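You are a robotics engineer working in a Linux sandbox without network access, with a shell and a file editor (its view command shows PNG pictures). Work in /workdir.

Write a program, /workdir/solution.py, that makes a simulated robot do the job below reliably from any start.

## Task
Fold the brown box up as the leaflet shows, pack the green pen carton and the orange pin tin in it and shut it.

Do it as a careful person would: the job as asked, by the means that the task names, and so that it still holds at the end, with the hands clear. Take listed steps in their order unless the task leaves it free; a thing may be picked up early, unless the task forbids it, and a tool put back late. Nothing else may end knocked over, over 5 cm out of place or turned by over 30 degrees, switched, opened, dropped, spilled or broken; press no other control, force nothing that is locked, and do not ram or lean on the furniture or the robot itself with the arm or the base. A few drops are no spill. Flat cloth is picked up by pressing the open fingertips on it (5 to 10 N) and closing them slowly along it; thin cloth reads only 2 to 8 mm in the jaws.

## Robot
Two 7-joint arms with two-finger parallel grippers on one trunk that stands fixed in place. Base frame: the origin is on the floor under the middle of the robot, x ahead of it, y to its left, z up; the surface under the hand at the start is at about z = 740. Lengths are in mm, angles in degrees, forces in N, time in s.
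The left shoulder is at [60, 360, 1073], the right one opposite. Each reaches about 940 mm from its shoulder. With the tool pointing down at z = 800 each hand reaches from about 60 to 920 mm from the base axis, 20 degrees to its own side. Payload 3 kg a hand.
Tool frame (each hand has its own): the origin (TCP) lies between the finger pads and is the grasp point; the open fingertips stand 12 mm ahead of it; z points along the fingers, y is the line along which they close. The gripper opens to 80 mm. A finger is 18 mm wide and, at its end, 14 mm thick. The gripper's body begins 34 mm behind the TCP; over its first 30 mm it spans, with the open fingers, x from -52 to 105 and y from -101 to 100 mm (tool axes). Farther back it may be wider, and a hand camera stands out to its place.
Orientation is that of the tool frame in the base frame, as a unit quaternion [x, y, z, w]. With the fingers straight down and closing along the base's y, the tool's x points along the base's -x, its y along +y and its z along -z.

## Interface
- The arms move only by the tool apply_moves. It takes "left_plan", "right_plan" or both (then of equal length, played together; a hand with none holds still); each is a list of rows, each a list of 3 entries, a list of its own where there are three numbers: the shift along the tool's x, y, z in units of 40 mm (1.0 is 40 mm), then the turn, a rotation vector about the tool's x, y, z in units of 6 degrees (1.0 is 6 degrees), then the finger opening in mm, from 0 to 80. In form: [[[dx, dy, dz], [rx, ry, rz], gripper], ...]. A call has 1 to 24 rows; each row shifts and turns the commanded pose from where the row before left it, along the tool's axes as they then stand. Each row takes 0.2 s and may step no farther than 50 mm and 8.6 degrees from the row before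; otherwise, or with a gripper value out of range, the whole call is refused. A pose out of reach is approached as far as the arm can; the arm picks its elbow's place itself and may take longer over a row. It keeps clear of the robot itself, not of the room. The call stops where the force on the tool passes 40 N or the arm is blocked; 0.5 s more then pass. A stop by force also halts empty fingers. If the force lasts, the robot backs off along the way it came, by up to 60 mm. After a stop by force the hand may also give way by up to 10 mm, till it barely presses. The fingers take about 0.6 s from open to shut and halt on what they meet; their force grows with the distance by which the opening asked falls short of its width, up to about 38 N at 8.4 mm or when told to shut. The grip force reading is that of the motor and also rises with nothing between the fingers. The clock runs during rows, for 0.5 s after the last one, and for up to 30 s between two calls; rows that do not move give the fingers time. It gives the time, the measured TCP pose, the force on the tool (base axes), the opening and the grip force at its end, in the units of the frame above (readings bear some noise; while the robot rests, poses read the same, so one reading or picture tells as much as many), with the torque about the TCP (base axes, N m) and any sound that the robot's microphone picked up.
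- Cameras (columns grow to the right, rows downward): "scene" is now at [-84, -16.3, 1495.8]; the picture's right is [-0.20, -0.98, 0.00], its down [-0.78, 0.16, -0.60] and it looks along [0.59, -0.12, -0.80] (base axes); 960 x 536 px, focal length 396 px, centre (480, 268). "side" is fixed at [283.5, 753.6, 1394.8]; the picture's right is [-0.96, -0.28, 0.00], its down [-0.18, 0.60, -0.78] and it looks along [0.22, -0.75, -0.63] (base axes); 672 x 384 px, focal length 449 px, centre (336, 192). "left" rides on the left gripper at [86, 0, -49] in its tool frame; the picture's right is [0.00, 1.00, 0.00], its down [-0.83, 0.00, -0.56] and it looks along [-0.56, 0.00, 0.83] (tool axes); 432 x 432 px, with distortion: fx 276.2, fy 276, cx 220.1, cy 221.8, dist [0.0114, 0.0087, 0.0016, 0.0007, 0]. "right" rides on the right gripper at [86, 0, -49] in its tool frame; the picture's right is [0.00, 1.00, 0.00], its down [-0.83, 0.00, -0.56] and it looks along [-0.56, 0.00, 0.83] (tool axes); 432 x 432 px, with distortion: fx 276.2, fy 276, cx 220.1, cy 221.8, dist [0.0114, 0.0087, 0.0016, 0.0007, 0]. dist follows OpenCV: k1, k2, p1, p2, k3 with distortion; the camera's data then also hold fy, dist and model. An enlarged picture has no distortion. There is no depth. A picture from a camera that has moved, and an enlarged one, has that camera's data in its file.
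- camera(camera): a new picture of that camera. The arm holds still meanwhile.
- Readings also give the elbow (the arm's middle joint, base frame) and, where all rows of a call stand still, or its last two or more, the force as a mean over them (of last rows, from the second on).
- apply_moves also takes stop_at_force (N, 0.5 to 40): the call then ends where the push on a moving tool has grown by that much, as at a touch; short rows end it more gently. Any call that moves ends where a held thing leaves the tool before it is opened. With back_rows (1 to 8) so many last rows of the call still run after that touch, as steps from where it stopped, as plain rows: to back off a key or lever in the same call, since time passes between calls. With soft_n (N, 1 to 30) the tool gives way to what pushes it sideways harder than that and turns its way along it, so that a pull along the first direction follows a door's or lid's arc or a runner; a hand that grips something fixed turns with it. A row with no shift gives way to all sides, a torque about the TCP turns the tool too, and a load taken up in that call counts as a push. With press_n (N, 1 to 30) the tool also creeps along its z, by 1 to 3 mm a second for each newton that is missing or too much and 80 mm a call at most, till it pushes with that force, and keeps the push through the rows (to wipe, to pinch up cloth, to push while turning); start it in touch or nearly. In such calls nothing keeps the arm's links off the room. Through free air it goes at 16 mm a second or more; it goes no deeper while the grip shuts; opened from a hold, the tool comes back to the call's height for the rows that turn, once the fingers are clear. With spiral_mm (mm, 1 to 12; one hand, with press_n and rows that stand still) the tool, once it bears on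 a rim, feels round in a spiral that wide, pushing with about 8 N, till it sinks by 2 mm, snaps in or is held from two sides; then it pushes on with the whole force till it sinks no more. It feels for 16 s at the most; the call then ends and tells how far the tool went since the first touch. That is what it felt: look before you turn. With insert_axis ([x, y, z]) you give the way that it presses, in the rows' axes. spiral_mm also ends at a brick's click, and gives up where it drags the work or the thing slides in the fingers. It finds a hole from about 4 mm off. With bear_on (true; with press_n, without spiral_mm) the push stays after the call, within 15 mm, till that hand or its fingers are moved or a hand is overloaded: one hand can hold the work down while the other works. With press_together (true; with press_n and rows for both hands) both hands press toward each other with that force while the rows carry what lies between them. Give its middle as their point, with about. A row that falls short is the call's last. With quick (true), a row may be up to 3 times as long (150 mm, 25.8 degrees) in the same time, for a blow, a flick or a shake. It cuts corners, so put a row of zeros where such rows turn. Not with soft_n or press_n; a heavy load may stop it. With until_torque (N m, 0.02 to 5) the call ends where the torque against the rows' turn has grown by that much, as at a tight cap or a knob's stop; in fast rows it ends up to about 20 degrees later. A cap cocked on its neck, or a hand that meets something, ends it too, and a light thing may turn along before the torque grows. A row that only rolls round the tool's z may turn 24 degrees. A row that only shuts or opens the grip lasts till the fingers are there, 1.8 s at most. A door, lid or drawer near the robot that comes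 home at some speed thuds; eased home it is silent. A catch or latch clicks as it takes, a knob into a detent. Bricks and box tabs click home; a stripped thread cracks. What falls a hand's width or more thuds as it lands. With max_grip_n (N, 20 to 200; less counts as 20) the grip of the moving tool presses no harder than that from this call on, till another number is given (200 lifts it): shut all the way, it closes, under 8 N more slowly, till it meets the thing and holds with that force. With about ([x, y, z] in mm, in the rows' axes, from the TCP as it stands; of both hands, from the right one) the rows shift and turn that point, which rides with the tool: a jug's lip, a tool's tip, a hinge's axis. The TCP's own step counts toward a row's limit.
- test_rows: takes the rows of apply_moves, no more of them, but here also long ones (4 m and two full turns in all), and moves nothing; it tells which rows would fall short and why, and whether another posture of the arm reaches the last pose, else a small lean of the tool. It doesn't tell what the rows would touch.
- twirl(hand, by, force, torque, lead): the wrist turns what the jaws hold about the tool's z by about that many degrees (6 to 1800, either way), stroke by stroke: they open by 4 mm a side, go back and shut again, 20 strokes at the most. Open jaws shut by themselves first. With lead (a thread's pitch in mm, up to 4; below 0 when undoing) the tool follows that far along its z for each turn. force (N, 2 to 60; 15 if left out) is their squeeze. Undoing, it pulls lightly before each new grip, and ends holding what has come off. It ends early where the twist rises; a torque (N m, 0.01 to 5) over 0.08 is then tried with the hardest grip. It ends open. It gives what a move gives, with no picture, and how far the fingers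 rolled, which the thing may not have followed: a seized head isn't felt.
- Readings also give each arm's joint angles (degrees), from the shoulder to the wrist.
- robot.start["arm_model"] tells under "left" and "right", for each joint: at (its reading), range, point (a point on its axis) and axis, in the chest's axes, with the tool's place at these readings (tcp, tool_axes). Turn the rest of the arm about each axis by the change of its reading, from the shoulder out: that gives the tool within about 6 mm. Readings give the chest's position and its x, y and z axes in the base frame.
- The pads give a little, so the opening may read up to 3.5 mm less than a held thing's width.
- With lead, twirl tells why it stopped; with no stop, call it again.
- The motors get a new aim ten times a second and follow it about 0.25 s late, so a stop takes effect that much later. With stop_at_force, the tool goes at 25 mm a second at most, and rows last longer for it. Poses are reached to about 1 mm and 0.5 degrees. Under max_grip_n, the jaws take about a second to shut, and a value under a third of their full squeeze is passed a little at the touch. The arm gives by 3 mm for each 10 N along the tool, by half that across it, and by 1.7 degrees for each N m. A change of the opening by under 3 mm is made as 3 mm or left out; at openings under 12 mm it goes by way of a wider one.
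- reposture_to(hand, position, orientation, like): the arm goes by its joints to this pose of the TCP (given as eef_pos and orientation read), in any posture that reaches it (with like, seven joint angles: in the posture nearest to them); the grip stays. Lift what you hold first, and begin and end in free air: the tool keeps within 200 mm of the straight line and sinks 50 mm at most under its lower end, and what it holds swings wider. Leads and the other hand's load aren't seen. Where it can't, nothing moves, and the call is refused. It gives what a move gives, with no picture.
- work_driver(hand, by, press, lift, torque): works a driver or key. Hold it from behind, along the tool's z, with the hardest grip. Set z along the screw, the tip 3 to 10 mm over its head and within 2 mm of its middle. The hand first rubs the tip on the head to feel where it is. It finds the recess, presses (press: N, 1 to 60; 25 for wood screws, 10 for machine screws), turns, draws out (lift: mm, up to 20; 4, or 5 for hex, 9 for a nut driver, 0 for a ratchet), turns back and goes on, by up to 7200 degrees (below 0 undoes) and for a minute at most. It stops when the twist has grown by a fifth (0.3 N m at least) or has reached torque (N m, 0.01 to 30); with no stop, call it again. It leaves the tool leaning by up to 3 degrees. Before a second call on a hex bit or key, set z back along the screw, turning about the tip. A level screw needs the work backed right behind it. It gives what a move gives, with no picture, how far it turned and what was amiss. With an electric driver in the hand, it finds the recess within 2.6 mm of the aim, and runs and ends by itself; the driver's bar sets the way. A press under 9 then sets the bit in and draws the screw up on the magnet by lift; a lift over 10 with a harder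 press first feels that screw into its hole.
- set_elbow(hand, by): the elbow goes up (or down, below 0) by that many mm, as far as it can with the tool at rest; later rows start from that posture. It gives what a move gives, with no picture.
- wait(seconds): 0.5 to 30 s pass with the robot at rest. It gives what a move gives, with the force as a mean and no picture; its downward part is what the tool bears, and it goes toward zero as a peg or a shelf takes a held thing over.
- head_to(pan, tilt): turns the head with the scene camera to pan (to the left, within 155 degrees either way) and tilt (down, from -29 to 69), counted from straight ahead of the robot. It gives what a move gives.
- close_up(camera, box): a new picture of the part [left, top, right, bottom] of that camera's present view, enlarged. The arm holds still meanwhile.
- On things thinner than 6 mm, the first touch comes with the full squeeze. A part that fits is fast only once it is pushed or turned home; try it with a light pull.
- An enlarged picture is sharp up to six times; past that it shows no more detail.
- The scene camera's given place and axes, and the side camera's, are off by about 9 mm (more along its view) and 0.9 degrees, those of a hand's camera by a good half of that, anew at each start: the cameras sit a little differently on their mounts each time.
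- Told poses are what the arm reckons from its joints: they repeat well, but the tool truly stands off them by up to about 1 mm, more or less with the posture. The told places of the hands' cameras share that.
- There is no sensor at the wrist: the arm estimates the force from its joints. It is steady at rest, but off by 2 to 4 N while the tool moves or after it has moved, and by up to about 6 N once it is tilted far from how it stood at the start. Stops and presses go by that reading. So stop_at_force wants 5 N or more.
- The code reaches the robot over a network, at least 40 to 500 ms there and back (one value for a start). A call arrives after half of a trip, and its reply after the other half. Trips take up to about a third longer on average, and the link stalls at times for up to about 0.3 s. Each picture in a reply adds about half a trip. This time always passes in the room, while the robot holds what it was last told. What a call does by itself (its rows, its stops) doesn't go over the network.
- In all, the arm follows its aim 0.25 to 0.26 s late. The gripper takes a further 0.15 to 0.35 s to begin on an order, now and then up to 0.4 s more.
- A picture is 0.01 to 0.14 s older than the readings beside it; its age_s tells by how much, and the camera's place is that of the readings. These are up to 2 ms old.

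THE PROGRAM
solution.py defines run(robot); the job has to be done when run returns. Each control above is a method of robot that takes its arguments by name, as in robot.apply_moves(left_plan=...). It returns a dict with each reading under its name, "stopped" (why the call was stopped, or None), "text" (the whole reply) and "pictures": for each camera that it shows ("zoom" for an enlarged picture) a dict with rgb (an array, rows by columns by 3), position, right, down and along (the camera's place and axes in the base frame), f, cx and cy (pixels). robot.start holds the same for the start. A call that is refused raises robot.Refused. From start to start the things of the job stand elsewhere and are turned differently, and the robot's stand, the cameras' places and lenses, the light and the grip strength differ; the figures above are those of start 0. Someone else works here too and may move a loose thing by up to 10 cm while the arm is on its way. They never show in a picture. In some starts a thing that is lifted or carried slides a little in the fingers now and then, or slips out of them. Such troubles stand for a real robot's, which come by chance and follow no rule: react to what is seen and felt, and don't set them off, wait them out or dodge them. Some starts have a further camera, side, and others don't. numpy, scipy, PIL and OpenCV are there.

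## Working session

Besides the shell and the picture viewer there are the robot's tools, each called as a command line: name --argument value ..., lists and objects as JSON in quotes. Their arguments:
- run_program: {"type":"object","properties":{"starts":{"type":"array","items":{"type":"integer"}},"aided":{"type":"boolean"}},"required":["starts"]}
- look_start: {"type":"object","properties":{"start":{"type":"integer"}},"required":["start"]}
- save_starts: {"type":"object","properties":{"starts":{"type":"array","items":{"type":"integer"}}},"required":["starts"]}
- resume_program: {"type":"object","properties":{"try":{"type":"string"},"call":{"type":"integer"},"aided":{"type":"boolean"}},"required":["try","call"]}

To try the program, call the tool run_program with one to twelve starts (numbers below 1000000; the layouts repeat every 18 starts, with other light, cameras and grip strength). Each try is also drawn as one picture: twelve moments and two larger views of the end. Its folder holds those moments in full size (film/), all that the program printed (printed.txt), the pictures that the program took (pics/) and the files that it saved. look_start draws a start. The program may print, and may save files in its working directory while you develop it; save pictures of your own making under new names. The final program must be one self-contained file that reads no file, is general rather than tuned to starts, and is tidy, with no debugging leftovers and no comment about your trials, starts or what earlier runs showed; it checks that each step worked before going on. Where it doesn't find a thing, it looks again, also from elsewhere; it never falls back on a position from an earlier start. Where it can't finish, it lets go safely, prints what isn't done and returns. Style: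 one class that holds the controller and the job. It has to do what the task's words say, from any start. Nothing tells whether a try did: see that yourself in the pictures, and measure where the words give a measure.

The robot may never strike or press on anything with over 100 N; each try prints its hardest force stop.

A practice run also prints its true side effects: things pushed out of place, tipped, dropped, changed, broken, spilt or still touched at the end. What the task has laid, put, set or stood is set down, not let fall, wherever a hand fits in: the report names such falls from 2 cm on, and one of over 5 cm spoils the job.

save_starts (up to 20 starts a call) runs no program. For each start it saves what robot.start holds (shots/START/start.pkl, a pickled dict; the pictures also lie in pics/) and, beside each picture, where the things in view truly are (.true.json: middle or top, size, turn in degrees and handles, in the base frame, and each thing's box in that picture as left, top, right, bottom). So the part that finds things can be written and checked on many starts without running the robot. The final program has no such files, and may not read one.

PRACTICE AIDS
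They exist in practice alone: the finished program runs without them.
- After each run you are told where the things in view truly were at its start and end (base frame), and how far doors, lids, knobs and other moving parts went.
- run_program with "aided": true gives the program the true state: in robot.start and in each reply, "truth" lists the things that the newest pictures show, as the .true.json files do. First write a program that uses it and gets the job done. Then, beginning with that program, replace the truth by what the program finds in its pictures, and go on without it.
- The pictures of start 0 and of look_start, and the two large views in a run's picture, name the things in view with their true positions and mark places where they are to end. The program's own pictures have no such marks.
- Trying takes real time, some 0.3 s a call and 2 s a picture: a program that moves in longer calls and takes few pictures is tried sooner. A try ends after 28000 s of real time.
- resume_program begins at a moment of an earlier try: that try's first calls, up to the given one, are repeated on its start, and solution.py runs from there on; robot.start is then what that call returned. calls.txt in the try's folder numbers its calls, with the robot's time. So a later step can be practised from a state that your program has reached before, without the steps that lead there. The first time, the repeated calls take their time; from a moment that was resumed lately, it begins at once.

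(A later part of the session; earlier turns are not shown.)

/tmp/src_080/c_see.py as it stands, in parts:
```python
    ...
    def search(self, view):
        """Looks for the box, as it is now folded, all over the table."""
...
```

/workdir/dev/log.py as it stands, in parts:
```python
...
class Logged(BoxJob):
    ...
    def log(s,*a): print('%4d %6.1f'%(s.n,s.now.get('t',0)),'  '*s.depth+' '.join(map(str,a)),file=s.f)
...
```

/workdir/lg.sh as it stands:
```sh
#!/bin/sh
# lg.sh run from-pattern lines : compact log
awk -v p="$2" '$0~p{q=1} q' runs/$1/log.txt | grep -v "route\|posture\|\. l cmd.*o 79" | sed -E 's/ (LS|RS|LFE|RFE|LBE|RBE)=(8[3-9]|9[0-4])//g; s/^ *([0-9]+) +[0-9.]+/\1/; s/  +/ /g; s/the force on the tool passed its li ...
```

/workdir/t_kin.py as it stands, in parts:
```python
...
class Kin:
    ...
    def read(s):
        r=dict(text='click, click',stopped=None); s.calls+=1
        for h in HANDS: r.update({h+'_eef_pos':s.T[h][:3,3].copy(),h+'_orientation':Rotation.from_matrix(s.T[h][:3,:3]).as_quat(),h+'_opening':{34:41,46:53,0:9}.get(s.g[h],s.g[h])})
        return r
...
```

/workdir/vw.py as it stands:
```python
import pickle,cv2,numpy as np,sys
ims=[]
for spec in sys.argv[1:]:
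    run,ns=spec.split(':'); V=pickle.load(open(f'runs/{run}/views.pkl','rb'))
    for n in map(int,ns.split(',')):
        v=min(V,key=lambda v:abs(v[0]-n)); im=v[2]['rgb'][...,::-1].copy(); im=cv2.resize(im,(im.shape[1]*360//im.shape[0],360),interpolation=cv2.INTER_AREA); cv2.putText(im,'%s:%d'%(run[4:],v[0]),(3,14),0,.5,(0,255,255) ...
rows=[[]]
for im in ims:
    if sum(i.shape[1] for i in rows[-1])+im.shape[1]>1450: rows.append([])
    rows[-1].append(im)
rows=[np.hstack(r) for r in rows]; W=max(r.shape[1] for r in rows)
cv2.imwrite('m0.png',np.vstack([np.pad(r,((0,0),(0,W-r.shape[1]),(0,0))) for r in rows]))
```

```bash
cd /workdir; ./lg.sh 081_start452 "==== 6" 42 190; echo; ./lg.sh 081_start456 "==== 11" 32 190;  grep "spot\|lower\|pick" runs/081_start456/log.txt | head -8 | cut -c1-150
```

```text
202 ==== 6 folding the back ears in
204 > hold right [ 0. -71.4 62.7] 60
206 . r cmd [ 0. -71.4 60.4] off [0.2 0.1 2.9] a0.1 F [ 0. -1. 10.] o 60.4 g0
207 . r cmd [ 0. -71.4 56.7] off [0.1 0.1 6.3] a0.1 F [-0. -0. 18.] o 60.4 g0
208 ! right hand out of reach, approached as far as the arm can: row 1
208 joints [-85, 82, 101, 141, -76, 90, -46] [-62, 98, 72, 144, -113, 56, 8] [ -0. 290. 200.] [ 0. -71. 63.]
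208 elbow right [ 301. -580. 1085.] [ 276. -596. 1005.] tip [0.2 0.3 0. ] F [-1. -1. 17.]
210 match left True est [429.8 27.3 -12. ] FW=91 WT=90 IW=90 LBE=-16 RBE=-14 | err [0. 0.3 0. ] 
210 > fold_ear left left back
212 ~ 
213 ~ LBE=45 
214 ~ LBE=122 
215 ~ LBE=141 
216 ~ LBE=163 
218 ~ LBE=134 
219 ~ [432. 26. -13. 0.]
223 match left True est [431.9 26.3 -12.7] FW=91 WT=90 IW=90 RBE=-14 | err [0.6 0.2 0.1]
223 > fold_ear left right back
225 ~ 
226 ~ RBE=46 
227 ~ RBE=124 
228 ~ RBE=142 
229 ~ RBE=163 
231 ~ RBE=134 
232 ~ RBE=95 
235 ~ IW=90 
236 match left True est [430.8 26.9 -12.6] FW=92 WT=90 IW=90 RBE=60 | err [0. 0.6 0.1] RBE=95
236 => False est [430.8 26.9 -12.6] FW=92 WT=90 IW=90 RBE=60 | err [0. 0.6 0.1] RBE=95
236 ==== 6 folding the back ears in
237 > hold right [ 0. -71.4 62.7] 60
240 . r cmd [ -0. -71.4 60.4] off [-0.3 0.3 2.8] a0.2 F [-1. -2. 10.] o 60.4 g0
241 . r cmd [ -0. -71.4 56.7] off [-0.2 0.1 6.4] a0.5 F [-1. -0. 20.] o 60.4 g0
242 ! right hand out of reach, approached as far as the arm can: row 1
242 joints [-86, 78, 101, 141, -74, 87, -47] [-63, 98, 71, 145, -114, 56, 8] [ 0. 291. 200.] [ -0. -71. 63.]
242 elbow right [ 298. -583. 1083.] [ 272. -598. 1002.] tip [ 0.1 -0.1 -0.1] F [-0. -0. 20.]
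244 match left True est [431.1 26.7 -12.5] FW=92 WT=90 IW=90 LBE=15 RBE=60 | err [0.3 0.5 0.1] RBE=95
244 > fold_ear left left back
248 ~ LBE=124 
249 ~ LBE=142 
250 ~ LBE=161 
252 ~ LBE=136 
253 ~ LBE=95 

357 ==== 11 packing the green pen carton
360 match right True est [588.4 9.4 17.8] FW=92 WT=90 IW=90 BW=25 LF=61 LLW=98 RLW=99 | err [ 0.4 0.2 -0.1] WT=82 IW=97 BW=22 RLW=96
362 spot right ton [779.6 -62. 30.2] 0.24184540028231102 true [780.0, -60.0, 749.0] -150.0
362 > pick right green pen carton
364 STOP row 6 (right hand): the force on the tool changed by as much as was a [[3.0, -1.0, 0.0], [-1.0, 1.0, 1.0]]
364 interrupted: the fingers met something
364 > withdraw
370 ==== 11 packing the green pen carton
374 match right True est [588.2 9.3 17.7] FW=91 WT=90 IW=90 BW=25 LF=61 LLW=98 RLW=99 | err [ 0.2 0.1 -0.1] WT=82 IW=97 RLW=96
376 spot right ton [830.9 -79.1 32.7] 0.19382193347338947 true [831.0, -78.0, 749.0] -147.0
377 ! right hand out of reach, approached as far as the arm can: row 2 (row 2: the arm is stretched; short by 17.0 mm and 0.0 degrees)
377 joints [-49, -30, 20, 149, 11, 60, -82] [10, 76, 35, 30, -35, 79, 28] [-19. 563. 308.] [ 190. -149. 119.]
378 spot right ton [831.3 -79.7 32.8] 0.25877844081664253 true [831.0, -78.0, 749.0] -147.0
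378 > pick right green pen carton
379 ! right hand out of reach, approached as far as the arm can: row 1 (row 1: the arm is stretched; short by 4.0 mm and 3.0 degrees)
379 joints [-49, -30, 20, 149, 11, 60, -82] [12, 77, 31, 28, -31, 79, 21] [-19. 563. 308.] [ 190. -150. 113.]
379 interrupted: the right hand falls short
379 > withdraw
384 ! right hand out of reach, approached as far as the arm can: row 1 (row 1: the arm is stretched; short by 14.0 mm and 0.0 degrees)
384 joints [-49, -30, 20, 149, 11, 60, -82] [14, 72, 25, 26, -24, 84, 20] [-19. 563. 308.] [ 188. -150. 173.]
385 ==== 11 packing the green pen carton
389 match right True est [588.3 9.6 17.8] FW=90 WT=90 IW=90 BW=25 LF=61 LLW=98 RLW=99 | err [ 0.3 0.4 -0.1] WT=82 IW=97 BW=22 RLW=96
390 ! right hand out of reach, approached as far as the arm can: row 13 (row 13: the arm is stretched; short by 16.0 mm and 7.0 degrees)
390 joints [-49, -30, 20, 149, 11, 60, -82] [12, 78, 34, 24, -34, 82, 19] [-19. 563. 308.] [ 190. -155. 124.]
391 spot right ton [831.6 -79.6 32.7] 0.16061030427381187 true [831.0, -78.0, 749.0] -147.0
391 > pick right green pen carton
392 ! right hand out of reach, approached as far as the arm can: row 1 (row 1: the arm is stretched; short by 6.0 mm and 3.0 degrees)
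392 joints [-49, -30, 20, 149, 11, 60, -82] [11, 78, 34, 26, -34, 80, 16] [-19. 563. 308.] [ 191. -156. 120.]
392 interrupted: the right hand falls short
392 > withdraw
397 ! right hand out of reach, approached as far as the arm can: row 1 (row 1: the arm is stretched; short by 21.0 mm and 0.0 degrees)
397 joints [-49, -30, 20, 149, 11, 60, -82] [16, 71, 17, 27, -17, 84, 13] [-19. 562. 308.] [ 188. -157. 179.]
  25   44.0 spot scene ton [534.6 -15.8  11.6] 0.2921775356752318 true [533.0, -15.0, 752.0] -170.0
  25   44.0 spot scene tin [703.4  22.2  12.4] 0.1755715377131206 true [704.0, 22.0, 751.0] -156.0
  29   51.8   spot right ton [534.1 -17.   10.5] 0.2621380936595953 true [533.0, -15.0, 752.0] -170.0
  29   51.8   > pick right green pen carton
  32   57.8   > lower right green pen carton [780. -60.  30.] 7.5
  40   69.9   spot right ton [779.8 -62.5  29.9] 0.28509407281482557 true [780.0, -60.0, 749.0] -150.0
  42   71.8   spot right tin [705.   19.7 138.2] 0.29852290757699784 true [704.0, 22.0, 751.0] -156.0
  42   71.8   > pick right orange pin tin
```

```bash
cd /workdir; ./lg.sh 081_start458 "==== 11" 45 170
```

```text
410 ==== 11 packing the green pen carton
413 match right True est [491.3 -47.8 2. ] FW=90 WT=90 IW=90 BW=25 LF=64 LLW=98 RLW=96 | err [ 1.7 -0.6 -0.5] LLW=95
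415 spot right ton [ 792.6 -277.6 180.1] 0.23919723554837738 true [793.0, -276.0, 749.0] 0.0
415 > pick right green pen carton
418 > lower right green pen carton [np.float64(491.94204165871605), np.float64(-64.7396892833915), np.float64(2.0189704760006157)] 13
426 match right True est [492. -46.7 2.7] FW=89 WT=90 IW=90 BW=26 LF=64 LLW=99 RLW=96 | err [ 1.4 -0.1 -0.3] LLW=95
428 spot right ton None inf true [548.0, -62.0, 787.0] 3.0
430 . r cmd [-115.1 -488.5 307.7] off [ 3.6 -1.8 -2.9] a0.7 F [3. 2. 0.] o 80.0 g0 j [-122. 83. 118. 141. -62. 102. -22.]
432 spot scene ton [573.9 -66.2 0.1] 0.49288994610138825 true [548.0, -62.0, 787.0] 3.0
436 spot right ton None inf true [548.0, -62.0, 787.0] 3.0
440 spot scene ton [574. -66.3 0.1] 0.5163997732907966 true [548.0, -62.0, 787.0] 3.0
444 spot right ton None inf true [548.0, -62.0, 787.0] 3.0
447 spot right ton [598.5 -35.6 30.4] 3.974826407282258 true [548.0, -62.0, 787.0] 3.0
449 spot right ton [664.9 -79.6 -6.2] 5.722680564040584 true [548.0, -62.0, 787.0] 3.0
451 spot right ton [601.2 -58.5 93.1] 10.76192820217564 true [548.0, -62.0, 787.0] 3.0
453 spot right ton [571.8 -65.3 0.3] 6.761266690682004 true [548.0, -62.0, 787.0] 3.0
455 spot right ton None inf true [548.0, -62.0, 787.0] 3.0
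459 spot scene ton [574. -66.3 0.1] 0.5163993467411284 true [548.0, -62.0, 787.0] 3.0
459 > withdraw
459 mount {'scene': array([ 3.1, -0.7, 12.7, 0.3, 1.2, -0.6]), 'left': array([-1.8, 1.3, 2. , 0.1, 0.3, 0. ]), 'right': array([-2.3, -2.7, 1.9, 0.3, -0. , -0.1])}
```

```bash
cd /workdir; ./lg.sh 081_start457 "==== 5" 75 150 | grep -v "elbow\|joints\|out of reach"
```

```text
157 ==== 5 rolling the front wall over them
158 > hold left [ 0. 148. 3.] 80
165 match right True est [540.7 -24.1 -0.3] LBE=-20 RBE=-12 | err [ 1.3 -0.6 -0. ] 
165 > lift_front_wall
165 > push_edge right [ -0. -196.3 -0. ] [-0. -1. -0.] 3.4
167 . r cmd [ -0. -215.8 -2. ] off [0.6 2.4 2.3] a0.5 F [-2. -2. 8.] o 0.0 g18
169 . r cmd [ -0. -205.7 0.2] off [ 0.6 -2.9 0.4] a0.5 F [ -1. -11. -0.] o 0.0 g17
169 = (array([ 0. , -205.7, 0.2]), np.float64(2.91757644612008))
170 ~ FW=30 IW=14 WT=15 
172 ~ FW=11 IW=1 WT=1 
172 > curl_front_wall
175 ~ FW=19 IW=5 WT=5 
175 . r cmd [ -0. -199.4 27.5] off [ 0.6 -0.3 0.7] a0.6 F [-1. -7. 3.] o 0.0 g18
176 ~ FW=2 IW=39 WT=19 
176 . r cmd [ -0. -182.4 30. ] off [ 1.1 -0.3 1.4] a0.7 F [-1. -7. 4.] o 0.0 g18
177 ~ IW=108 WT=14 
177 . r cmd [ -0. -146.2 17.1] off [0.9 2.8 2.7] a0.5 F [-2. -3. 8.] o 0.0 g18
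179 ~ FW=25 IW=105 
181 ~ FW=3 IW=52 WT=3 
184 match right True est [541. -23.5 -0.3] FW=5 WT=13 IW=43 LBE=-20 RBE=-12 | err [ 1.4 -0.8 -0.1] IW=50
184 > roll_front_wall
186 ~ FW=25 IW=96 WT=12 [540. -23. 0. 2.]
187 ~ FW=22 IW=104 WT=16 [541. -13. 0. 0.]
187 . r cmd [ -0. -94.6 53. ] off [ 2.3 -4.2 2.4] a1.2 F [ -0. -15. 9.] o 51.5 g3
188 ~ FW=30 IW=98 [541. -6. 0. 0.]
188 . r cmd [ -0. -81.3 60.6] off [ 2.3 -5.5 2.9] a1.7 F [ -3. -20. 11.] o 51.3 g2
188 interrupted: the inner wall has caught on the ears
189 ~ FW=16 IW=105 
189 . r cmd [ -0. -81.3 60.6] off [ 2.2 -3. 1.5] a1.4 F [ -2. -13. 6.] o 80.0 g0
189 > withdraw
190 . r cmd [ 2.2 -84.3 62.1] off [-0. 0. 0.] a0.1 F [ -2. -13. 6.] o 80.0 g0
191 ~ FW=12 IW=63 WT=7 
191 . r cmd [ 1.8 -109.8 86. ] off [-2.2 5.1 -1.9] a1.1 F [-2. 0. 3.] o 80.0 g0 j [-61. 70. 64. 135. -43. 18. 28.]
192 . r cmd [ 1.8 -109.8 86. ] off [-2.2 5. -2.3] a1.2 F [-1. -0. 3.] o 80.0 g0 j [-61. 70. 64. 135. -43. 18. 28.]
193 . r cmd [ 1.6 -128. 103.2] off [-2.2 4.4 -2.2] a1.1 F [-1. -0. 2.] o 80.0 g0 j [-66. 69. 67. 137. -42. 21. 26.]
194 . l cmd [ -0.4 147.5 -3.8] off [1.9 0. 6.1] a0.4 F [-1. 6. 14.] o 78.7 g0
200 . r cmd [ 1.6 -128. 200. ] off [-1. 1.6 -3.3] a1.2 F [-1. -2. 2.] o 80.0 g0 j [-74. 66. 81. 139. -36. 30. 31.]
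201 ==== 5 rolling the front wall over them
201 > hold left [ 0. 148. 3.] 80
206 . l cmd [ 0. 148. -3.7] off [0.4 0.5 6.4] a0.2 F [-5. 4. 14.] o 80.0 g0
211 match right True est [542.2 -7.9 -0.1] FW=11 WT=18 IW=51 LBE=-19 RBE=-12 | err [ 1.4 -1.1 -0. ] IW=61 WT=7
211 > withdraw
222 ==== 5 rolling the front wall over them
222 > hold left [ 0. 148. 3.] 80
227 . l cmd [ 0. 148. -3.9] off [ 0.1 -1.3 6.4] a0.2 F [-4. 3. 12.] o 80.0 g0
232 match right True est [541.8 -12.3 -0.1] FW=13 WT=41 IW=122 LBE=-17 RBE=-11 | err [ 1.6 -5. -0. ] IW=61
232 > roll_front_wall
234 ~ BW=4 FW=30 IW=92 WT=12 [540. -7. 0. 4.]
235 STOP row 11 (right hand): LIMIT at 40 N ( [[-0.0, 0.0, -0.0], [-2.0, -0.0, 2.0]]
236 ~ BW=0 FW=15 IW=85 [541. 11. 0. 0.]
237 ~ FW=26 IW=96 
237 . r cmd [ 0. -81.3 60.6] off [ 0.5 -3.8 1.6] a0.6 F [-3. -9. 5.] o 50.6 g1
238 ~ FW=33 IW=98 WT=15 
238 . r cmd [ 0. -68.3 61.7] off [ 1.7 -8.1 3.8] a1.3 F [ -4. -19. 12.] o 51.3 g2
238 interrupted: the inner wall has caught on the ears
239 ~ FW=15 IW=89 WT=11 
239 . r cmd [ 0. -68.3 61.7] off [ 1.7 -10.4 5.6] a2.1 F [-0. -2. 4.] o 80.0 g0 j [-46. 59. 59. 134. -25. 10. 21.]
239 > withdraw
241 ~ IW=65 WT=7 
241 . r cmd [ 1.5 -102.6 92.9] off [-2.1 9.5 -6.4] a2.2 F [-3. -1. 0.] o 80.0 g0 j [-52. 60. 63. 136. -25. 13. 19.]
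242 . r cmd [ 1.5 -102.6 92.9] off [-1.9 9.4 -6.4] a2.2 F [-3. -1. 0.] o 80.0 g0 j [-52. 60. 63. 136. -25. 13. 19.]
243 ~ IW=61 
243 . r cmd [ 1.3 -119.6 111.2] off [-1.5 9.1 -6.4] a2.2 F [-1. -1. 2.] o 80.0 g0 j [-57. 58. 66. 137. -24. 16. 18.]
250 . r cmd [ 1.3 -119.6 200. ] off [-0.7 4.8 -6.8] a2.0 F [-1. -1. 1.] o 80.0 g0 j [-67. 54. 80. 139. -19. 24. 22.]
251 ==== 5 rolling the front wall over them
251 > hold left [ 0. 148. 3.] 80
256 . l cmd [ 0. 148. -3.7] off [ 1.4 -0.3 6.4] a0.1 F [-2. 5. 15.] o 80.0 g0
261 match right True est [543.4 10.4 0.2] FW=28 WT=8 IW=26 LBE=-18 RBE=-12 | err [ 1.7 -0.8 0.1] IW=61
261 > withdraw
```

```bash
cd /workdir; ./lg.sh 081_start470 "==== 5" 85 150 | grep -v "elbow\|joints\|out of reach"; python vw.py 081_start452:223,236,244,268
```

```text
149 ==== 5 rolling the front wall over them
150 > hold left [ 0. 148. 3.] 80
154 . l cmd [ -0. 148. -3.6] off [ 0. -0.6 6.3] a0.2 F [-2. 4. 17.] o 80.0 g0
157 match right True est [430.2 29.4 -12.4] LBE=-18 RBE=-13 | err [1.6 0.5 0.1] 
157 > lift_front_wall
157 > push_edge right [ -0. -196.3 -0. ] [-0. -1. -0.] 3.4
159 . r cmd [ 0. -215.8 -2. ] off [-0.1 0.6 2.6] a0.3 F [-1. 1. 10.] o 0.0 g25
161 . r cmd [ 0. -205.7 0.5] off [ 0.6 -3.4 0.7] a0.7 F [ 1. -13. 5.] o 0.0 g24
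161 = (array([ 0. , -205.7, 0.5]), np.float64(3.4368919029061544))
162 ~ FW=31 IW=13 WT=14 
164 ~ FW=11 IW=1 WT=0 
164 > curl_front_wall
167 ~ FW=18 IW=6 WT=6 
168 ~ FW=3 IW=37 WT=18 
169 ~ FW=-0 IW=106 WT=13 
169 . r cmd [ -0. -146.2 17.1] off [0.1 0.3 3.5] a0.4 F [ 2. -2. 8.] o 0.0 g24
171 ~ FW=40 IW=99 
173 ~ FW=-0 IW=84 WT=-0 
173 . r cmd [ -0. -152.7 43.5] off [-0.1 0.2 9.4] a0.5 F [ 3. -1. 28.] o 0.0 g24
174 ~ IW=59 WT=5 
176 match right True est [431.4 30.1 -12.2] FW=5 WT=16 IW=52 LBE=-18 RBE=-13 | err [1.7 0.8 0. ] IW=59
176 > roll_front_wall
177 ~ FW=9 
178 ~ FW=35 IW=90 WT=11 [430. 29. -12. 2.]
179 STOP row 10 (right hand): LIMIT at 40 N ( [[1.0, 0.0, 1.0], [-0.0, 3.0, 2.0]]
180 ~ FW=17 IW=62 WT=6 [437. 61. -12. 0.]
181 ~ FW=27 IW=82 WT=9 
182 ~ FW=34 IW=96 WT=13 
182 . r cmd [ 0. -68.3 61.7] off [ 0.2 -4.5 2.9] a0.6 F [ -0. -12. 12.] o 51.1 g3
183 ~ IW=104 
183 . r cmd [ -0. -65.6 53.5] off [ 0.2 -3.6 2.6] a0.6 F [ 1. -10. 8.] o 46.8 g2
184 ~ FW=20 IW=121 
185 ~ FW=13 IW=130 
186 ~ FW=9 IW=132 
186 > seat_front_wall
187 ~ FW=5 
189 ~ FW=-0 
190 ~ IW=136 WT=5 
190 . r cmd [ 0. -78.5 20. ] off [-0. 1.4 5.6] a0.2 F [-0. 4. 14.] o 12.9 g31
191 . r cmd [ -0. -73.4 23. ] off [ 0.1 -3.7 4.5] a1.3 F [ -0. -11. 14.] o 13.7 g31
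192 . r cmd [ 0. -78.5 22. ] off [0. 2.2 5.7] a0.4 F [ 3. 7. 14.] o 10.1 g31
193 ~ WT=1 
193 . r cmd [ -0. -73.4 23. ] off [-0. -4.3 7. ] a2.0 F [ 1. -10. 22.] o 10.1 g31
194 . r cmd [ 0. -78.5 22. ] off [-0.1 2.3 5.9] a0.4 F [ 4. 7. 13.] o 10.1 g31
195 STOP row 10 (left hand): LIMIT at 40 N (t [[1.0, 0.0, -1.0], [3.0, 2.0, 2.0]]
196 ~ IW=147 WT=10 [437. 55. -12. 0.]
198 ~ FW=10 IW=154 
199 ~ FW=4 WT=20 
200 ~ FW=0 
201 ~ WT=24 
202 . r cmd [ 0. -81. 1.1] off [-0.1 1.9 5. ] a0.9 F [ 1. 3. 16.] o 12.9 g0
203 . r cmd [ 0. -82.2 -2.7] off [-0.1 3.1 8.9] a0.9 F [ 2. 3. 23.] o 12.9 g0
204 . r cmd [ 0. -79.8 -2.9] off [-0.1 1.2 8.6] a0.7 F [-2. -2. 24.] o 12.1 g0
205 ~ FW=8 IW=148 WT=18 
206 ~ FW=3 
206 interrupted: the wall isn't in the fingers
207 ~ FW=7 IW=93 WT=12 
207 > withdraw
212 . l cmd [ -0.4 146.9 -3.6] off [1.7 0. 6.3] a0.4 F [ 4. 3. 15.] o 80.0 g0
219 ==== 5 rolling the front wall over them
219 > hold left [ 0. 148. 3.] 80
224 . l cmd [ 0. 148. -3.6] off [1. 0.2 6.3] a0.2 F [-3. 4. 17.] o 80.0 g0
229 match right True est [438.6 55.4 -12.4] FW=4 WT=27 IW=82 LBE=-18 RBE=-13 | err [ 1.9 0.7 -0. ] IW=93
229 > withdraw
234 . l cmd [ -1.9 121.8 -3.6] off [ 2.1 -0.4 6.4] a0.4 F [-2. 0. 15.] o 80.0 g0
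240 ==== 5 rolling the front wall over them
240 > hold left [ 0. 148. 3.] 80
245 . l cmd [ -0. 148. -3.7] off [0.2 0.6 6.3] a0.2 F [-3. 3. 18.] o 80.0 g0
250 match right True est [438. 55.3 -12.4] FW=4 WT=27 IW=82 LBE=-18 RBE=-13 | err [ 1.6 0.7 -0.1] IW=93
250 > roll_front_wall
253 ~ FW=12 IW=132 WT=16 
256 ~ FW=9 
257 ~ FW=5 
258 ~ IW=139 
259 > seat_front_wall
260 ~ FW=2 
262 ~ IW=144 
263 ~ FW=10 IW=93 WT=11 
263 interrupted: the wall isn't in the fingers
264 ~ FW=6 IW=75 WT=8 
```

```bash
cd /workdir; cat > /tmp/fw.py <<'E'
import re,glob,sys
for f in sorted(glob.glob('runs/0[5-9]*_start*/log.txt')):
    n=int(f[5:8])
    if n<int(sys.argv[1]): continue
    L=open(f).read().split('\n')
    idx=[i for i,l in enumerate(L) if '> curl_front_wall' in l]
    if not idx: continue
    i=idx[0]; c0=int(L[i].split()[0]); st={'FW':0,'IW':0,'WT':0}; hist={}
    for l in L[i-4:i+30]:
        if 'match' in l and int(l.split()[0])>c0: err=re.search(r'err \[(.*?)\]',l)[1]; break
        if ' ~ ' in l:
            for k,v in re.findall(r' (FW|IW|WT)=(-?\d+)',l): st[k]=int(v)
            hist[int(l.split()[0])-c0]=(st['FW'],st['WT'],st['IW'])
    g=re.findall(r'o 0.0 g(\d+)','\n'.join(L[i-8:i]))
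    aim=[l for l in L[i-8:i] if '= (array' in l]
    a=re.search(r'\[(.*)\]\), np.float64\((....)',aim[0]) if aim else None
    print(f[5:-8].replace('_start',':').ljust(9),'g',g[-1] if g else '',a and a[1].replace(' ','')[3:],a and a[2],*['%d:%d/%d/%d'%(k,*v) for k,v in hist.items() if k>=4],'err',err.split()[1])
E
python /tmp/fw.py 72
```

```text
072:108   g 31 -205.7,0.2 3.78 4:2/39/17 5:12/62/11 7:87/40/6 9:46/34/6 err 0.7
072:109   g 29 -205.7,0.6 3.57 4:3/18/38 5:0/13/106 7:44/13/98 9:0/1/88 10:0/6/60 err -1.3
072:110   g 30 -205.7,0.4 4.27 4:1/43/15 5:11/75/6 7:87/52/2 9:46/43/2 err 1.2
072:114   g 32 -205.7,-0.8 4.07 4:4/19/31 5:0/14/100 7:56/14/87 9:22/7/60 10:22/7/56 err 0.5
072:115   g 29 -205.7,0.3 2.73 4:3/18/35 5:0/14/106 7:46/14/97 9:0/1/87 10:0/6/59 err -2.5
072:120   g 30 -205.7,0.2 4.36 4:1/43/15 5:1/92/12 7:70/74/6 9:36/52/4 err 1.3
073:201   g 20 -205.7,0.3 2.79 4:3/17/37 5:0/13/104 7:61/13/87 9:24/5/60 err 0.5
073:202   g 17 -205.7,0.4 4.96 4:2/43/14 5:2/94/8 7:73/74/4 9:38/52/4 err 3.8
073:203   g 20 -205.7,0.1 3.06 4:4/18/35 5:0/14/103 7:50/14/93 9:18/7/69 10:23/7/58 err 0.1
073:206   g 26 -205.7,0.5 4.17 4:0/44/15 5:12/71/6 7:88/51/2 9:46/43/2 10:46/43/2 err 2.
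073:207   g 21 -205.7,0.1 3.85 4:0/25/32 5:0/20/97 7:56/20/83 9:21/11/59 10:24/11/54 err 0.8
073:208   g 28 -205.7,0.1 2.87 4:2/18/35 5:2/13/102 7:59/13/88 9:24/6/59 err -0.2
073:209   g 18 -205.7,0.4 2.83 4:2/22/36 5:2/19/100 7:58/14/87 9:22/8/63 10:25/8/57 err -0.1
073:211   g 25 -205.7,0.3 3.73 4:2/18/36 5:2/18/100 7:69/11/79 9:30/6/56 err -0.2
074:361   g 17 -205.7,0.7 4.34 4:2/18/36 5:2/13/102 7:58/13/88 9:22/6/63 10:25/6/58 err 1.1
074:371   g 16 -205.7,0.2 4.29 4:3/3/2 err 1.
074:374   g 18 -205.7,0.4 3.81 4:0/17/41 5:0/12/106 7:36/12/102 9:0/-1/79 10:0/5/59 err 1.1
074:375   g 26 -205.7,0.8 3.60 4:3/18/35 5:0/12/104 7:58/12/89 9:22/6/64 10:25/6/58 err 0.2
074:376   g 21 -205.7,0.1 2.90 4:4/17/36 5:0/12/104 7:53/12/93 9:19/5/70 10:24/5/58 err 0.5
074:377   g 14 -205.7,0.6 7.30 err 0.7
076:382   g 29 -205.7,0.1 3.95 4:1/42/15 5:11/67/9 7:88/45/5 9:47/38/5 err 1.3
076:389   g 30 -205.7,0.1 3.74 4:1/40/16 5:1/86/19 7:73/68/12 9:38/48/9 err 1.2
076:393   g 27 -205.7,0.5 3.49 4:3/20/33 5:0/15/99 7:59/15/85 9:22/7/59 10:25/7/56 err 0.6
076:395   g 18 -205.7,0.1 3.37 4:2/23/29 5:2/19/95 7:62/16/80 9:24/9/54 err 0.7
076:397   g 32 -205.7,0.1 3.84 4:2/41/16 5:13/65/9 7:88/43/5 9:47/36/5 err 1.1
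076:407   g 26 -205.7,0.5 4.16 4:4/18/36 5:0/13/105 7:46/13/96 9:0/2/87 10:0/6/59 err 2.
076:411   g 32 -205.7,0.3 4.13 4:2/17/35 5:0/11/104 7:56/11/91 9:20/5/67 10:25/5/59 err 0.2
076:413   g 29 -204.4,0.9 3.45 4:4/16/38 5:0/11/107 7:42/11/100 9:0/1/85 10:0/4/60 err 0.3
076:414   g 22 -205.7,0.2 3.27 4:1/44/15 5:12/72/6 7:87/48/2 9:46/41/2 err -0.
076:416   g 31 -205.7,0.7 3.79 4:3/17/37 5:0/12/104 7:52/12/94 9:19/6/70 10:24/6/59 err 1.2
076:429   g 23 -205.7,0. 3.04 4:3/31/25 5:0/67/43 7:73/53/27 9:37/38/21 err 1.8
079:382   g 29 -205.7,0.2 3.74 4:2/42/15 5:2/93/11 7:70/74/6 9:36/52/4 err 1.6
079:400   g 28 -205.7,0.1 3.17 4:3/24/32 5:3/24/92 7:73/15/69 9:35/10/52 err 0.
079:418   g 34 -205.7,0.1 3.43 4:0/45/15 5:11/79/8 7:86/54/5 9:45/45/5 err 0.
079:436   g 32 -205.7,0.3 3.56 4:1/35/22 5:1/42/75 7:66/31/60 9:26/20/42 err 1.1
079:5003  g 23 -205.7,-1.5 5.13 4:3/18/29 5:0/12/95 7:69/12/76 9:34/5/54 err -0.3
081:400   g 30 -204.3,0.2 3.37 4:0/42/18 5:0/85/24 7:69/67/15 9:34/47/11 err 0.
081:436   g 32 -205.7,0.3 3.23 4:0/43/15 5:11/66/13 7:88/46/8 9:46/38/8 err 0.6
081:452   g 32 -205.7,0.7 4.27 4:1/18/38 5:1/12/105 7:48/12/95 9:0/3/90 10:0/6/59 err 1.6
081:453   g 22 -205.7,0.4 2.87 4:3/23/33 5:3/20/95 7:71/14/72 9:31/9/54 err 1.2
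081:454   g 17 -205.7,0. 3.65 4:1/19/37 5:1/14/102 7:53/14/91 9:20/7/66 10:24/7/58 err 0.7
081:455   g 20 -205.7,0.2 3.85 4:2/19/36 5:2/14/101 7:55/14/89 9:22/7/61 10:22/7/58 err 1.1
081:456   g 26 -205.7,0.9 3.64 4:3/18/32 5:0/14/100 7:56/14/87 9:23/6/59 err 0.5
081:457   g 17 -205.7,0.2 2.91 4:2/19/39 5:2/14/108 7:25/14/105 9:3/3/52 err -0.8
081:458   g 17 -205.7,-0.2 4.27 4:2/40/16 5:13/64/9 7:88/41/5 9:46/35/5 err 0.3
081:459   g 16 -203.5,0.1 3.66 4:0/24/32 5:0/18/99 7:52/18/86 9:20/11/62 10:23/11/56 err -1.6
081:470   g 24 -205.7,0.5 3.43 4:3/18/37 5:0/13/106 7:40/13/99 9:0/0/84 10:0/5/59 err 0.8
081:5006  g 30 -205.7,0.3 4.40 4:2/19/34 5:0/14/102 7:57/14/88 9:22/7/62 10:25/7/57 err 1.4
```

View /workdir/m0.png

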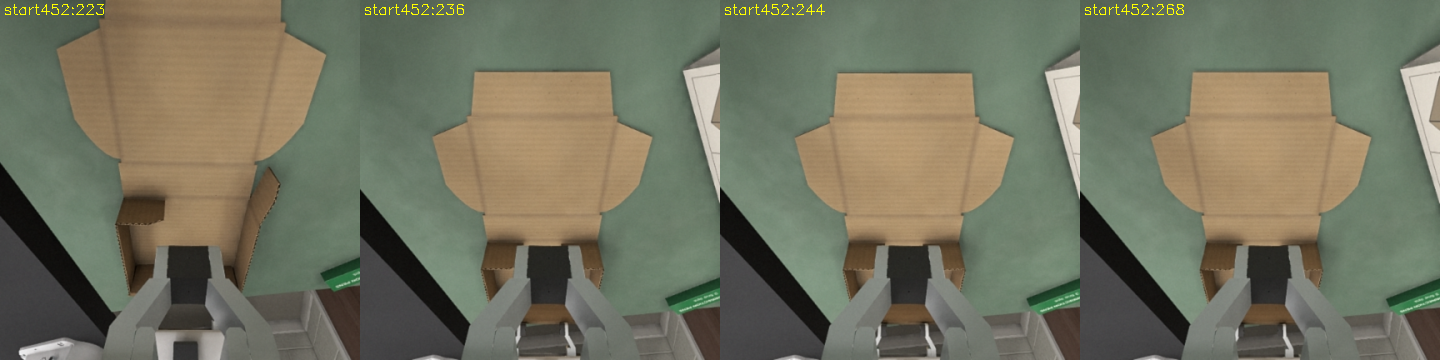

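```bash
cd /workdir; for f in runs/0{69,7?,8?}_start*/log.txt; do awk -v f=$(basename $(dirname $f)) '/ > [a-z_]+/{match($0,/> [a-z_]+/); w=substr($0,RSTART+2,RLENGTH-2)} /====/{s=$4} /STOP.*limit/{print f,s,w}' $f; done | awk '{c[$2" "$3]=c[$2" "$3]" "$1} END{for(k in c) print k":"c[k]}' | sed 's/_start/:/g' | sort; ./lg.sh 081_start458 "roll_front" 60 130 | grep -v "elbow\|joints\|out of reach" | tail -48; ls dev
```

```text
12 lower: 079:5003
13 hold: 069:1 069:1 069:1 069:1 074:371 074:375 074:375 074:375 074:375 074:377 074:377 074:377 074:377
13 withdraw: 074:375 074:377 074:377 074:377 074:377 074:377 074:377 074:377 074:377 074:377
2 push_edge: 079:436
3 push_edge: 071:7 073:211
5 roll_front_wall: 081:457 081:470
5 seat_front_wall: 071:16 081:458 081:470
6 fold_ear: 071:0 071:0 071:0 071:0 071:0 073:207 076:414 079:382
8 push_edge: 073:203
8 withdraw: 076:382
177 STOP row 5 (right hand): the held thing left the tool; the commanded pose [[-2.0, 3.0, 1.0], [0.0, -1.0, 3.0]]
178 ~ IW=64 
179 . r cmd [ 0. -76. 22.] off [0.3 1.6 4.1] a0.3 F [-3. 1. 15.] o 19.8 g16
180 . r cmd [ 0. -78.5 20. ] off [0.4 4. 6. ] a0.3 F [-5. 4. 20.] o 19.6 g22
181 ~ IW=75 WT=89 
181 . r cmd [ 0. -73.4 23. ] off [ 0.5 -1.5 2.1] a0.8 F [-0. -5. 8.] o 17.7 g18
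182 . r cmd [ 0. -78.5 22. ] off [0.7 3.6 2.7] a0.5 F [-1. 2. 10.] o 18.4 g19
183 ~ IW=85 WT=82 
183 . r cmd [ -0. -73.4 23. ] off [ 0.6 -2.4 1.4] a1.0 F [-0. -8. 8.] o 16.1 g15
184 . r cmd [ -0. -78.5 22. ] off [0.7 2.6 1.9] a0.5 F [-1. -1. 9.] o 16.9 g16
185 ~ IW=102 WT=71 
185 . r cmd [ -0. -73.4 23. ] off [ 0.8 -3.4 0.8] a1.7 F [ 1. -7. 5.] o 13.5 g22
186 ~ IW=109 
187 ~ IW=105 
188 . r cmd [ -0. -78.3 10. ] off [0.6 0.9 3.1] a0.7 F [-0. -1. 12.] o 13.5 g1
189 . r cmd [ 0. -81.9 10.1] off [0.7 3.6 3. ] a0.4 F [ 0. 3. 10.] o 14.4 g3
190 . r cmd [ 0. -81.9 5.6] off [0.7 3.6 7.3] a0.5 F [-3. 1. 21.] o 14.2 g3
191 . r cmd [ 0. -81.9 2.1] off [ 0.9 3.6 10.9] a0.6 F [-5. 0. 30.] o 14.2 g3
192 . r cmd [ 0. -83.2 2.1] off [ 1. 4.2 10.8] a0.7 F [-6. 3. 31.] o 14.8 g4
193 . r cmd [ -0. -80.7 2.5] off [ 1. 3. 10.3] a1.1 F [-2. 1. 30.] o 14.8 g4
194 STOP row 11 (right hand): the held thing left the tool; the commanded pose [[-0.0, 2.0, 2.0], [0.0, -0.0, 1.0]]
198 STOP row 9 (right hand): LIMIT at 40 N (t [[-1.0, 0.0, 1.0], [0.0, -0.0, 3.0]]
199 ~ [ 499. -124. 0. 0.]
199 . r cmd [ 0. -80.1 10. ] off [0.2 0.4 3.1] a0.4 F [-1. -2. 9.] o 13.5 g0
200 . r cmd [ 0. -83.8 10.1] off [0.2 3. 3.1] a0.3 F [0. 7. 8.] o 14.6 g3
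201 . r cmd [ 0. -83.8 5.6] off [0.5 3. 7.4] a0.5 F [-5. 5. 21.] o 14.4 g2
202 . r cmd [ 0. -83.8 2.2] off [ 0.6 3. 10.7] a0.6 F [-7. 3. 30.] o 14.4 g3
203 . r cmd [ -0. -85. 2.5] off [ 0.7 3.7 10.6] a0.9 F [-5. 3. 29.] o 15.4 g5
204 . r cmd [ -0. -82.5 1.9] off [ 0.7 2.3 11.1] a0.7 F [-3. 4. 28.] o 14.1 g3
206 ~ IW=111 
207 ~ IW=102 
208 . r cmd [ -0. -81.1 10. ] off [0.5 2. 3.3] a0.3 F [2. 3. 9.] o 14.4 g3
209 . r cmd [ 0. -84.7 10.1] off [0.3 4.2 3.1] a0.4 F [ 0. 10. 7.] o 15.6 g7
210 . r cmd [ 0. -84.7 5.6] off [0.5 4.2 7.4] a0.5 F [ 1. 7. 16.] o 15.4 g6
211 . r cmd [ 0. -84.7 1.1] off [ 0.7 4.2 11.8] a0.7 F [-4. 4. 34.] o 15.4 g6
212 . r cmd [ 0. -85.9 2.8] off [ 0.8 5.2 10. ] a1.2 F [-3. 7. 25.] o 15.6 g7
213 . r cmd [ -0. -83.5 0.5] off [ 0.9 3.4 12.3] a0.9 F [-5. 4. 32.] o 15.4 g7
214 ~ [ 500. -125. 0. 2.]
215 ~ IW=108 
216 ~ [ 499. -125. 0. 0.]
217 . r cmd [ -0. -81. 10.] off [ 0.4 -0.5 3.1] a0.4 F [-2. -1. 8.] o 13.1 g0
219 . r cmd [ 0. -84.7 5.6] off [0.6 1.4 7.6] a0.5 F [-4. -1. 18.] o 14.1 g2
220 . r cmd [ 0. -84.7 1.1] off [ 0.7 1.6 12. ] a0.9 F [-5. -3. 32.] o 13.9 g2
221 . r cmd [ -0. -85.9 1.9] off [ 0.7 2.3 11.4] a0.8 F [-5. 0. 30.] o 14.6 g3
222 . r cmd [ 0. -83.4 1.9] off [ 0.9 1.4 11.2] a0.5 F [-4. -1. 30.] o 13.1 g0
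227 match right True est [ 501.6 -124.6 -0.6] FW=90 WT=39 IW=117 LBE=-15 RBE=-14 | err [ 2. -0. -0.3] WT=70 IW=108
227 => False est [ 501.6 -124.6 -0.6] FW=90 WT=39 IW=117 LBE=-15 RBE=-14 | err [ 2. -0. -0.3] WT=70 IW=108
227 ==== 5 rolling the front wall over them
conf.py
curl.py
d1.py
d2.py
e1.py
e2.py
e3.py
e4.py
e5.py
e6.py
e7.py
e8.py
j1.py
j1_old.py
j2.py
j3.py
kin.py
left.py
lib0.py
lib1.py
log.py
probe4.py
probe5.py
q1.py
r1.py
r2.py
r3.py
r4.py
r5.py
r6.py
r7.py
r8.py
sab.py
seat.py
x1.py
```

```bash
cd /workdir; ./lg.sh 081_start458 "^ 227 .*==== 5" 30 130 | grep -v "elbow\|joints\|out of reach" ; ./lg.sh 079_start382 "seat_front" 200 130 | sed -n '1,/==== 6/p' | grep -v "elbow\|joints\|out of reach" | awk 'NR<24 || NR>46'
```

```text
227 ==== 5 rolling the front wall over them
228 > hold left [ 0. 148. 3.] 80
231 . l cmd [ -0. 148. 0.7] off [ 0. -0.4 2.3] a0.3 F [-2. 3. 8.] o 80.0 g0
232 . l cmd [ -0. 148. -3.5] off [ 0.1 -0.4 6.4] a0.4 F [-3. 5. 15.] o 80.0 g0
235 match right True est [ 501.4 -124.1 -0.6] FW=90 WT=39 IW=117 LBE=-15 RBE=-14 | err [ 1.8 0.4 -0.3] WT=70 IW=107
236 > seat_front_wall
238 ~ IW=88 
239 ~ IW=96 
240 ~ IW=109 WT=69 
240 . r cmd [ -0. -78.5 20. ] off [ 0.2 -0.3 3.2] a0.2 F [ 0. -5. 11.] o 10.1 g16
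241 . r cmd [ -0. -73.4 23. ] off [ 0.4 -3.9 0.3] a1.5 F [ 2. -11. 3.] o 12.0 g22
242 ! heard: click, click
242 ~ IW=100 WT=80 
244 . r cmd [ -0. -79. 10.] off [0.2 1.3 2. ] a0.4 F [ 1. -1. 8.] o 13.3 g0
246 ~ IW=95 WT=85 
246 . r cmd [ -0. -82.6 5.6] off [0.2 2.3 6.1] a0.5 F [-2. -1. 19.] o 13.5 g0
247 ~ IW=88 WT=91 
247 . r cmd [ -0. -82.6 1.3] off [0.3 2.6 9.6] a0.6 F [-5. -1. 28.] o 13.3 g0
248 . r cmd [ 0. -83.8 0.8] off [0.2 2.6 9.9] a0.6 F [-5. -3. 29.] o 13.7 g0
249 . r cmd [ -0. -81.4 0.2] off [ 0.4 2.7 10.5] a0.6 F [-6. -2. 32.] o 13.3 g0
251 . r cmd [ -0. -81.4 0.2] off [ 0.6 3.2 11. ] a0.5 F [ 1. -2. -0.] o 80.0 g0 j [-23. 33. 36. 136. -55. 26. 61.]
252 . r cmd [ 0.6 -78.2 200. ] off [ 1.3 -2.1 -11.7] a0.8 F [ 2. -1. -0.] o 80.0 g0 j [-53. -4. 74. 141. 2. 41. 20.]
254 match right True est [ 501.7 -123.2 -0.4] FW=89 WT=39 IW=117 LBE=-15 RBE=-14 | err [ 1.4 1.1 -0.3] WT=93 IW=86
254 => True est [ 501.7 -123.2 -0.4] FW=90 WT=90 IW=90 LBE=-15 RBE=-14 | err [ 1.4 1.1 -0.3] WT=93 IW=86
254 ==== 6 folding the back ears in
256 > hold right [ 0. -71.4 62.7] 60
259 . r cmd [ 0. -71.4 55.4] off [0.4 0.5 6.2] a0.4 F [-4. -2. 19.] o 60.2 g0
192 > seat_front_wall
193 STOP row 4 (right hand): the held thing left the tool; the commanded pose [[-1.0, -1.0, 4.0], [3.0, 1.0, 1.0]]
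194 ~ IW=50 
195 STOP row 3 (right hand): the held thing left the tool; the commanded pose [[-1.0, -0.0, 2.0], [2.0, 1.0, -1.0]]
196 ~ IW=60 
197 ~ IW=71 WT=91 
197 . r cmd [ -0. -76. 22.] off [-0.1 1.1 3.7] a1.0 F [ 2. 1. 11.] o 19.0 g23
198 ~ IW=76 WT=87 
198 . r cmd [ -0. -78.5 20. ] off [-0.4 3.2 5.9] a1.3 F [ 0. 3. 15.] o 17.8 g37
199 ~ IW=108 WT=70 
199 . r cmd [ -0. -73.4 23. ] off [-0.2 -4.2 3. ] a1.7 F [ 0. -13. 10.] o 12.3 g27
200 . r cmd [ -0. -78.5 22. ] off [ 0.1 -1.2 2.5] a0.3 F [-0. -5. 12.] o 9.0 g38
202 . r cmd [ -0. -79.7 10. ] off [0.1 0.9 3.5] a0.4 F [ 2. -3. 10.] o 13.0 g0
203 . r cmd [ 0. -83.3 10.1] off [0.1 2.9 3.4] a0.6 F [2. 3. 9.] o 13.6 g2
204 . r cmd [ 0. -83.3 5.6] off [0.1 2.9 7.7] a0.7 F [ 0. 2. 21.] o 13.5 g2
205 . r cmd [ 0. -83.3 1.9] off [ 0.2 3. 11.3] a0.8 F [-2. -0. 32.] o 13.3 g1
206 . r cmd [ 0. -84.5 2.9] off [ 0.2 3.9 10.5] a1.0 F [-2. 2. 29.] o 13.9 g3
207 . r cmd [ -0. -82.1 2.4] off [ 0.5 2.7 10.8] a0.7 F [ 0. -2. 28.] o 13.0 g0
209 ~ IW=111 
210 ~ IW=100 WT=72 
211 . r cmd [ -0. -79.6 10. ] off [0.2 1.8 4.3] a0.3 F [ 1. -1. 9.] o 14.7 g7
212 ~ IW=104 [400. 47. 0. 0.]
212 . r cmd [ -0. -83.2 10.1] off [0.1 3.5 3.7] a0.5 F [3. 6. 6.] o 14.6 g8
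233 . r cmd [ 0. -84.5 1.2] off [ 0.8 3.6 11.9] a0.9 F [-0. 2. 32.] o 14.3 g7
234 ~ WT=69 
234 . r cmd [ 0. -85.7 2.1] off [ 0.8 4.8 11.2] a1.2 F [-1. 4. 29.] o 14.2 g7
235 . r cmd [ -0. -83.3 1.5] off [ 0.8 2.6 11.7] a0.7 F [-0. -0. 28.] o 14.2 g6
236 STOP row 12 (right hand): the held thing left the tool; the commanded pose [[0.0, 0.0, 4.0], [2.0, -0.0, -2.0]]
237 ~ [399. 46. 1. 2.]
238 ~ [399. 46. 1. 0.]
240 ~ FW=52 IW=63 WT=53 
241 match right True est [399.2 46.1 0.5] FW=53 WT=29 IW=86 LBE=-22 RBE=-23 | err [-0.1 0.4 -0.1] IW=63 WT=53
241 => False est [399.2 46.1 0.5] FW=53 WT=29 IW=86 LBE=-22 RBE=-23 | err [-0.1 0.4 -0.1] IW=63 WT=53
241 ==== 5 rolling the front wall over them
242 > hold left [ 0. 148. 3.] 80
248 match right True est [399.5 46.3 0.5] FW=53 WT=29 IW=86 LBE=-22 RBE=-23 | err [ 0.3 0.2 -0.1] IW=63 WT=53
248 > roll_front_wall
249 ~ 
252 ~ FW=67 
253 ~ FW=82 [399. 46. 1. 2.]
255 ~ WT=58 [399. 46. 1. 0.]
256 ~ FW=86 IW=72 WT=64 
257 ~ IW=76 WT=68 
257 > seat_front_wall
258 ~ IW=80 WT=72 
259 ~ IW=88 
260 ~ FW=89 IW=94 WT=76 
261 ~ IW=108 WT=72 
261 . r cmd [ -0. -78.5 20. ] off [-0.2 -0.5 3.3] a0.1 F [-0. -2. 12.] o 9.0 g38
263 . r cmd [ -0. -79. 10.] off [-0.4 -0.1 3.3] a0.4 F [-0. -4. 10.] o 13.0 g0
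264 ~ WT=70 
264 . r cmd [ -0. -82.7 10.1] off [-0.1 2.4 3.4] a0.3 F [1. 3. 9.] o 13.8 g3
265 . r cmd [ -0. -82.7 5.6] off [0. 2.5 7.7] a0.7 F [-1. 1. 19.] o 13.6 g2
266 . r cmd [ -0. -82.7 1.3] off [ 0.2 2.7 12. ] a0.8 F [-4. -3. 30.] o 13.4 g1
267 . r cmd [ 0. -83.9 1.6] off [-0. 3.7 11.6] a1.3 F [-4. -1. 29.] o 13.8 g3
268 . r cmd [ -0. -81.5 0.8] off [ 0.4 2.5 12.6] a0.7 F [-3. -1. 31.] o 13.0 g0
270 ~ IW=111 
271 ~ IW=102 
272 . r cmd [ 0. -79.4 10. ] off [-0.1 1.7 3.5] a0.4 F [3. 3. 7.] o 14.0 g4
273 ~ [399. 44. 1. 0.]
273 . r cmd [ -0. -83. 10.1] off [-0.2 3.3 3.8] a0.6 F [ 2. 10. 5.] o 14.7 g7
274 . r cmd [ -0. -83. 5.6] off [-0.1 3.3 7.8] a0.5 F [-0. 6. 16.] o 14.6 g6
275 . r cmd [ -0. -83. 1.1] off [ 0.1 3.3 11.8] a0.8 F [-4. 2. 29.] o 14.6 g6
276 ~ IW=106 
276 . r cmd [ -0. -84.2 0.9] off [ 0.1 4.6 12.2] a1.1 F [-6. 4. 27.] o 14.5 g6
277 . r cmd [ 0. -81.8 -0.5] off [ 0.4 2.4 13.5] a0.7 F [-4. 0. 31.] o 14.6 g6
278 STOP row 14 (right hand): the held thing left the tool; the commanded pose [[-0.0, 1.0, 4.0], [3.0, -1.0, -2.0]]
279 ~ [399. 43. 1. 2.]
280 ~ IW=109 
281 ~ IW=105 WT=74 [399. 44. 0. 0.]
282 ! heard: click, click
282 ~ IW=99 WT=80 
284 ~ 
284 . r cmd [ 0. -83.5 5.6] off [0.3 1.5 6.5] a0.6 F [-1. 0. 13.] o 13.1 g0
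285 ~ IW=89 WT=90 
285 . r cmd [ 0. -83.5 1.1] off [0.5 2.6 9.8] a1.0 F [-2. -1. 23.] o 13.0 g0
286 ~ WT=93 
286 . r cmd [ 0. -84.7 -1.4] off [ 0.7 2.8 12.1] a1.2 F [-4. -5. 31.] o 13.1 g0
287 ~ IW=86 
287 . r cmd [ -0. -82.3 -1.1] off [ 0.6 2.5 12. ] a0.7 F [-3. -5. 30.] o 13.0 g0
289 . r cmd [ -0. -82.3 -1.1] off [ 1. 2.5 12.3] a0.7 F [ 3. -1. -1.] o 79.5 g0 j [ 30. 26. 11. 139. -23. 18. 62.]
290 . r cmd [ 1. -79.8 200. ] off [ 0. -0.4 -12.1] a0.7 F [ 3. -2. -1.] o 79.5 g0 j [ 24. -0. 21. 140. -3. 42. 46.]
292 match right True est [399.8 44.2 0.5] FW=91 WT=39 IW=117 LBE=-22 RBE=-23 | err [ 0.6 0. -0.1] WT=93 IW=86
292 => True est [399.8 44.2 0.5] FW=90 WT=90 IW=90 LBE=-22 RBE=-23 | err [ 0.6 0. -0.1] IW=86
292 ==== 6 folding the back ears in
```

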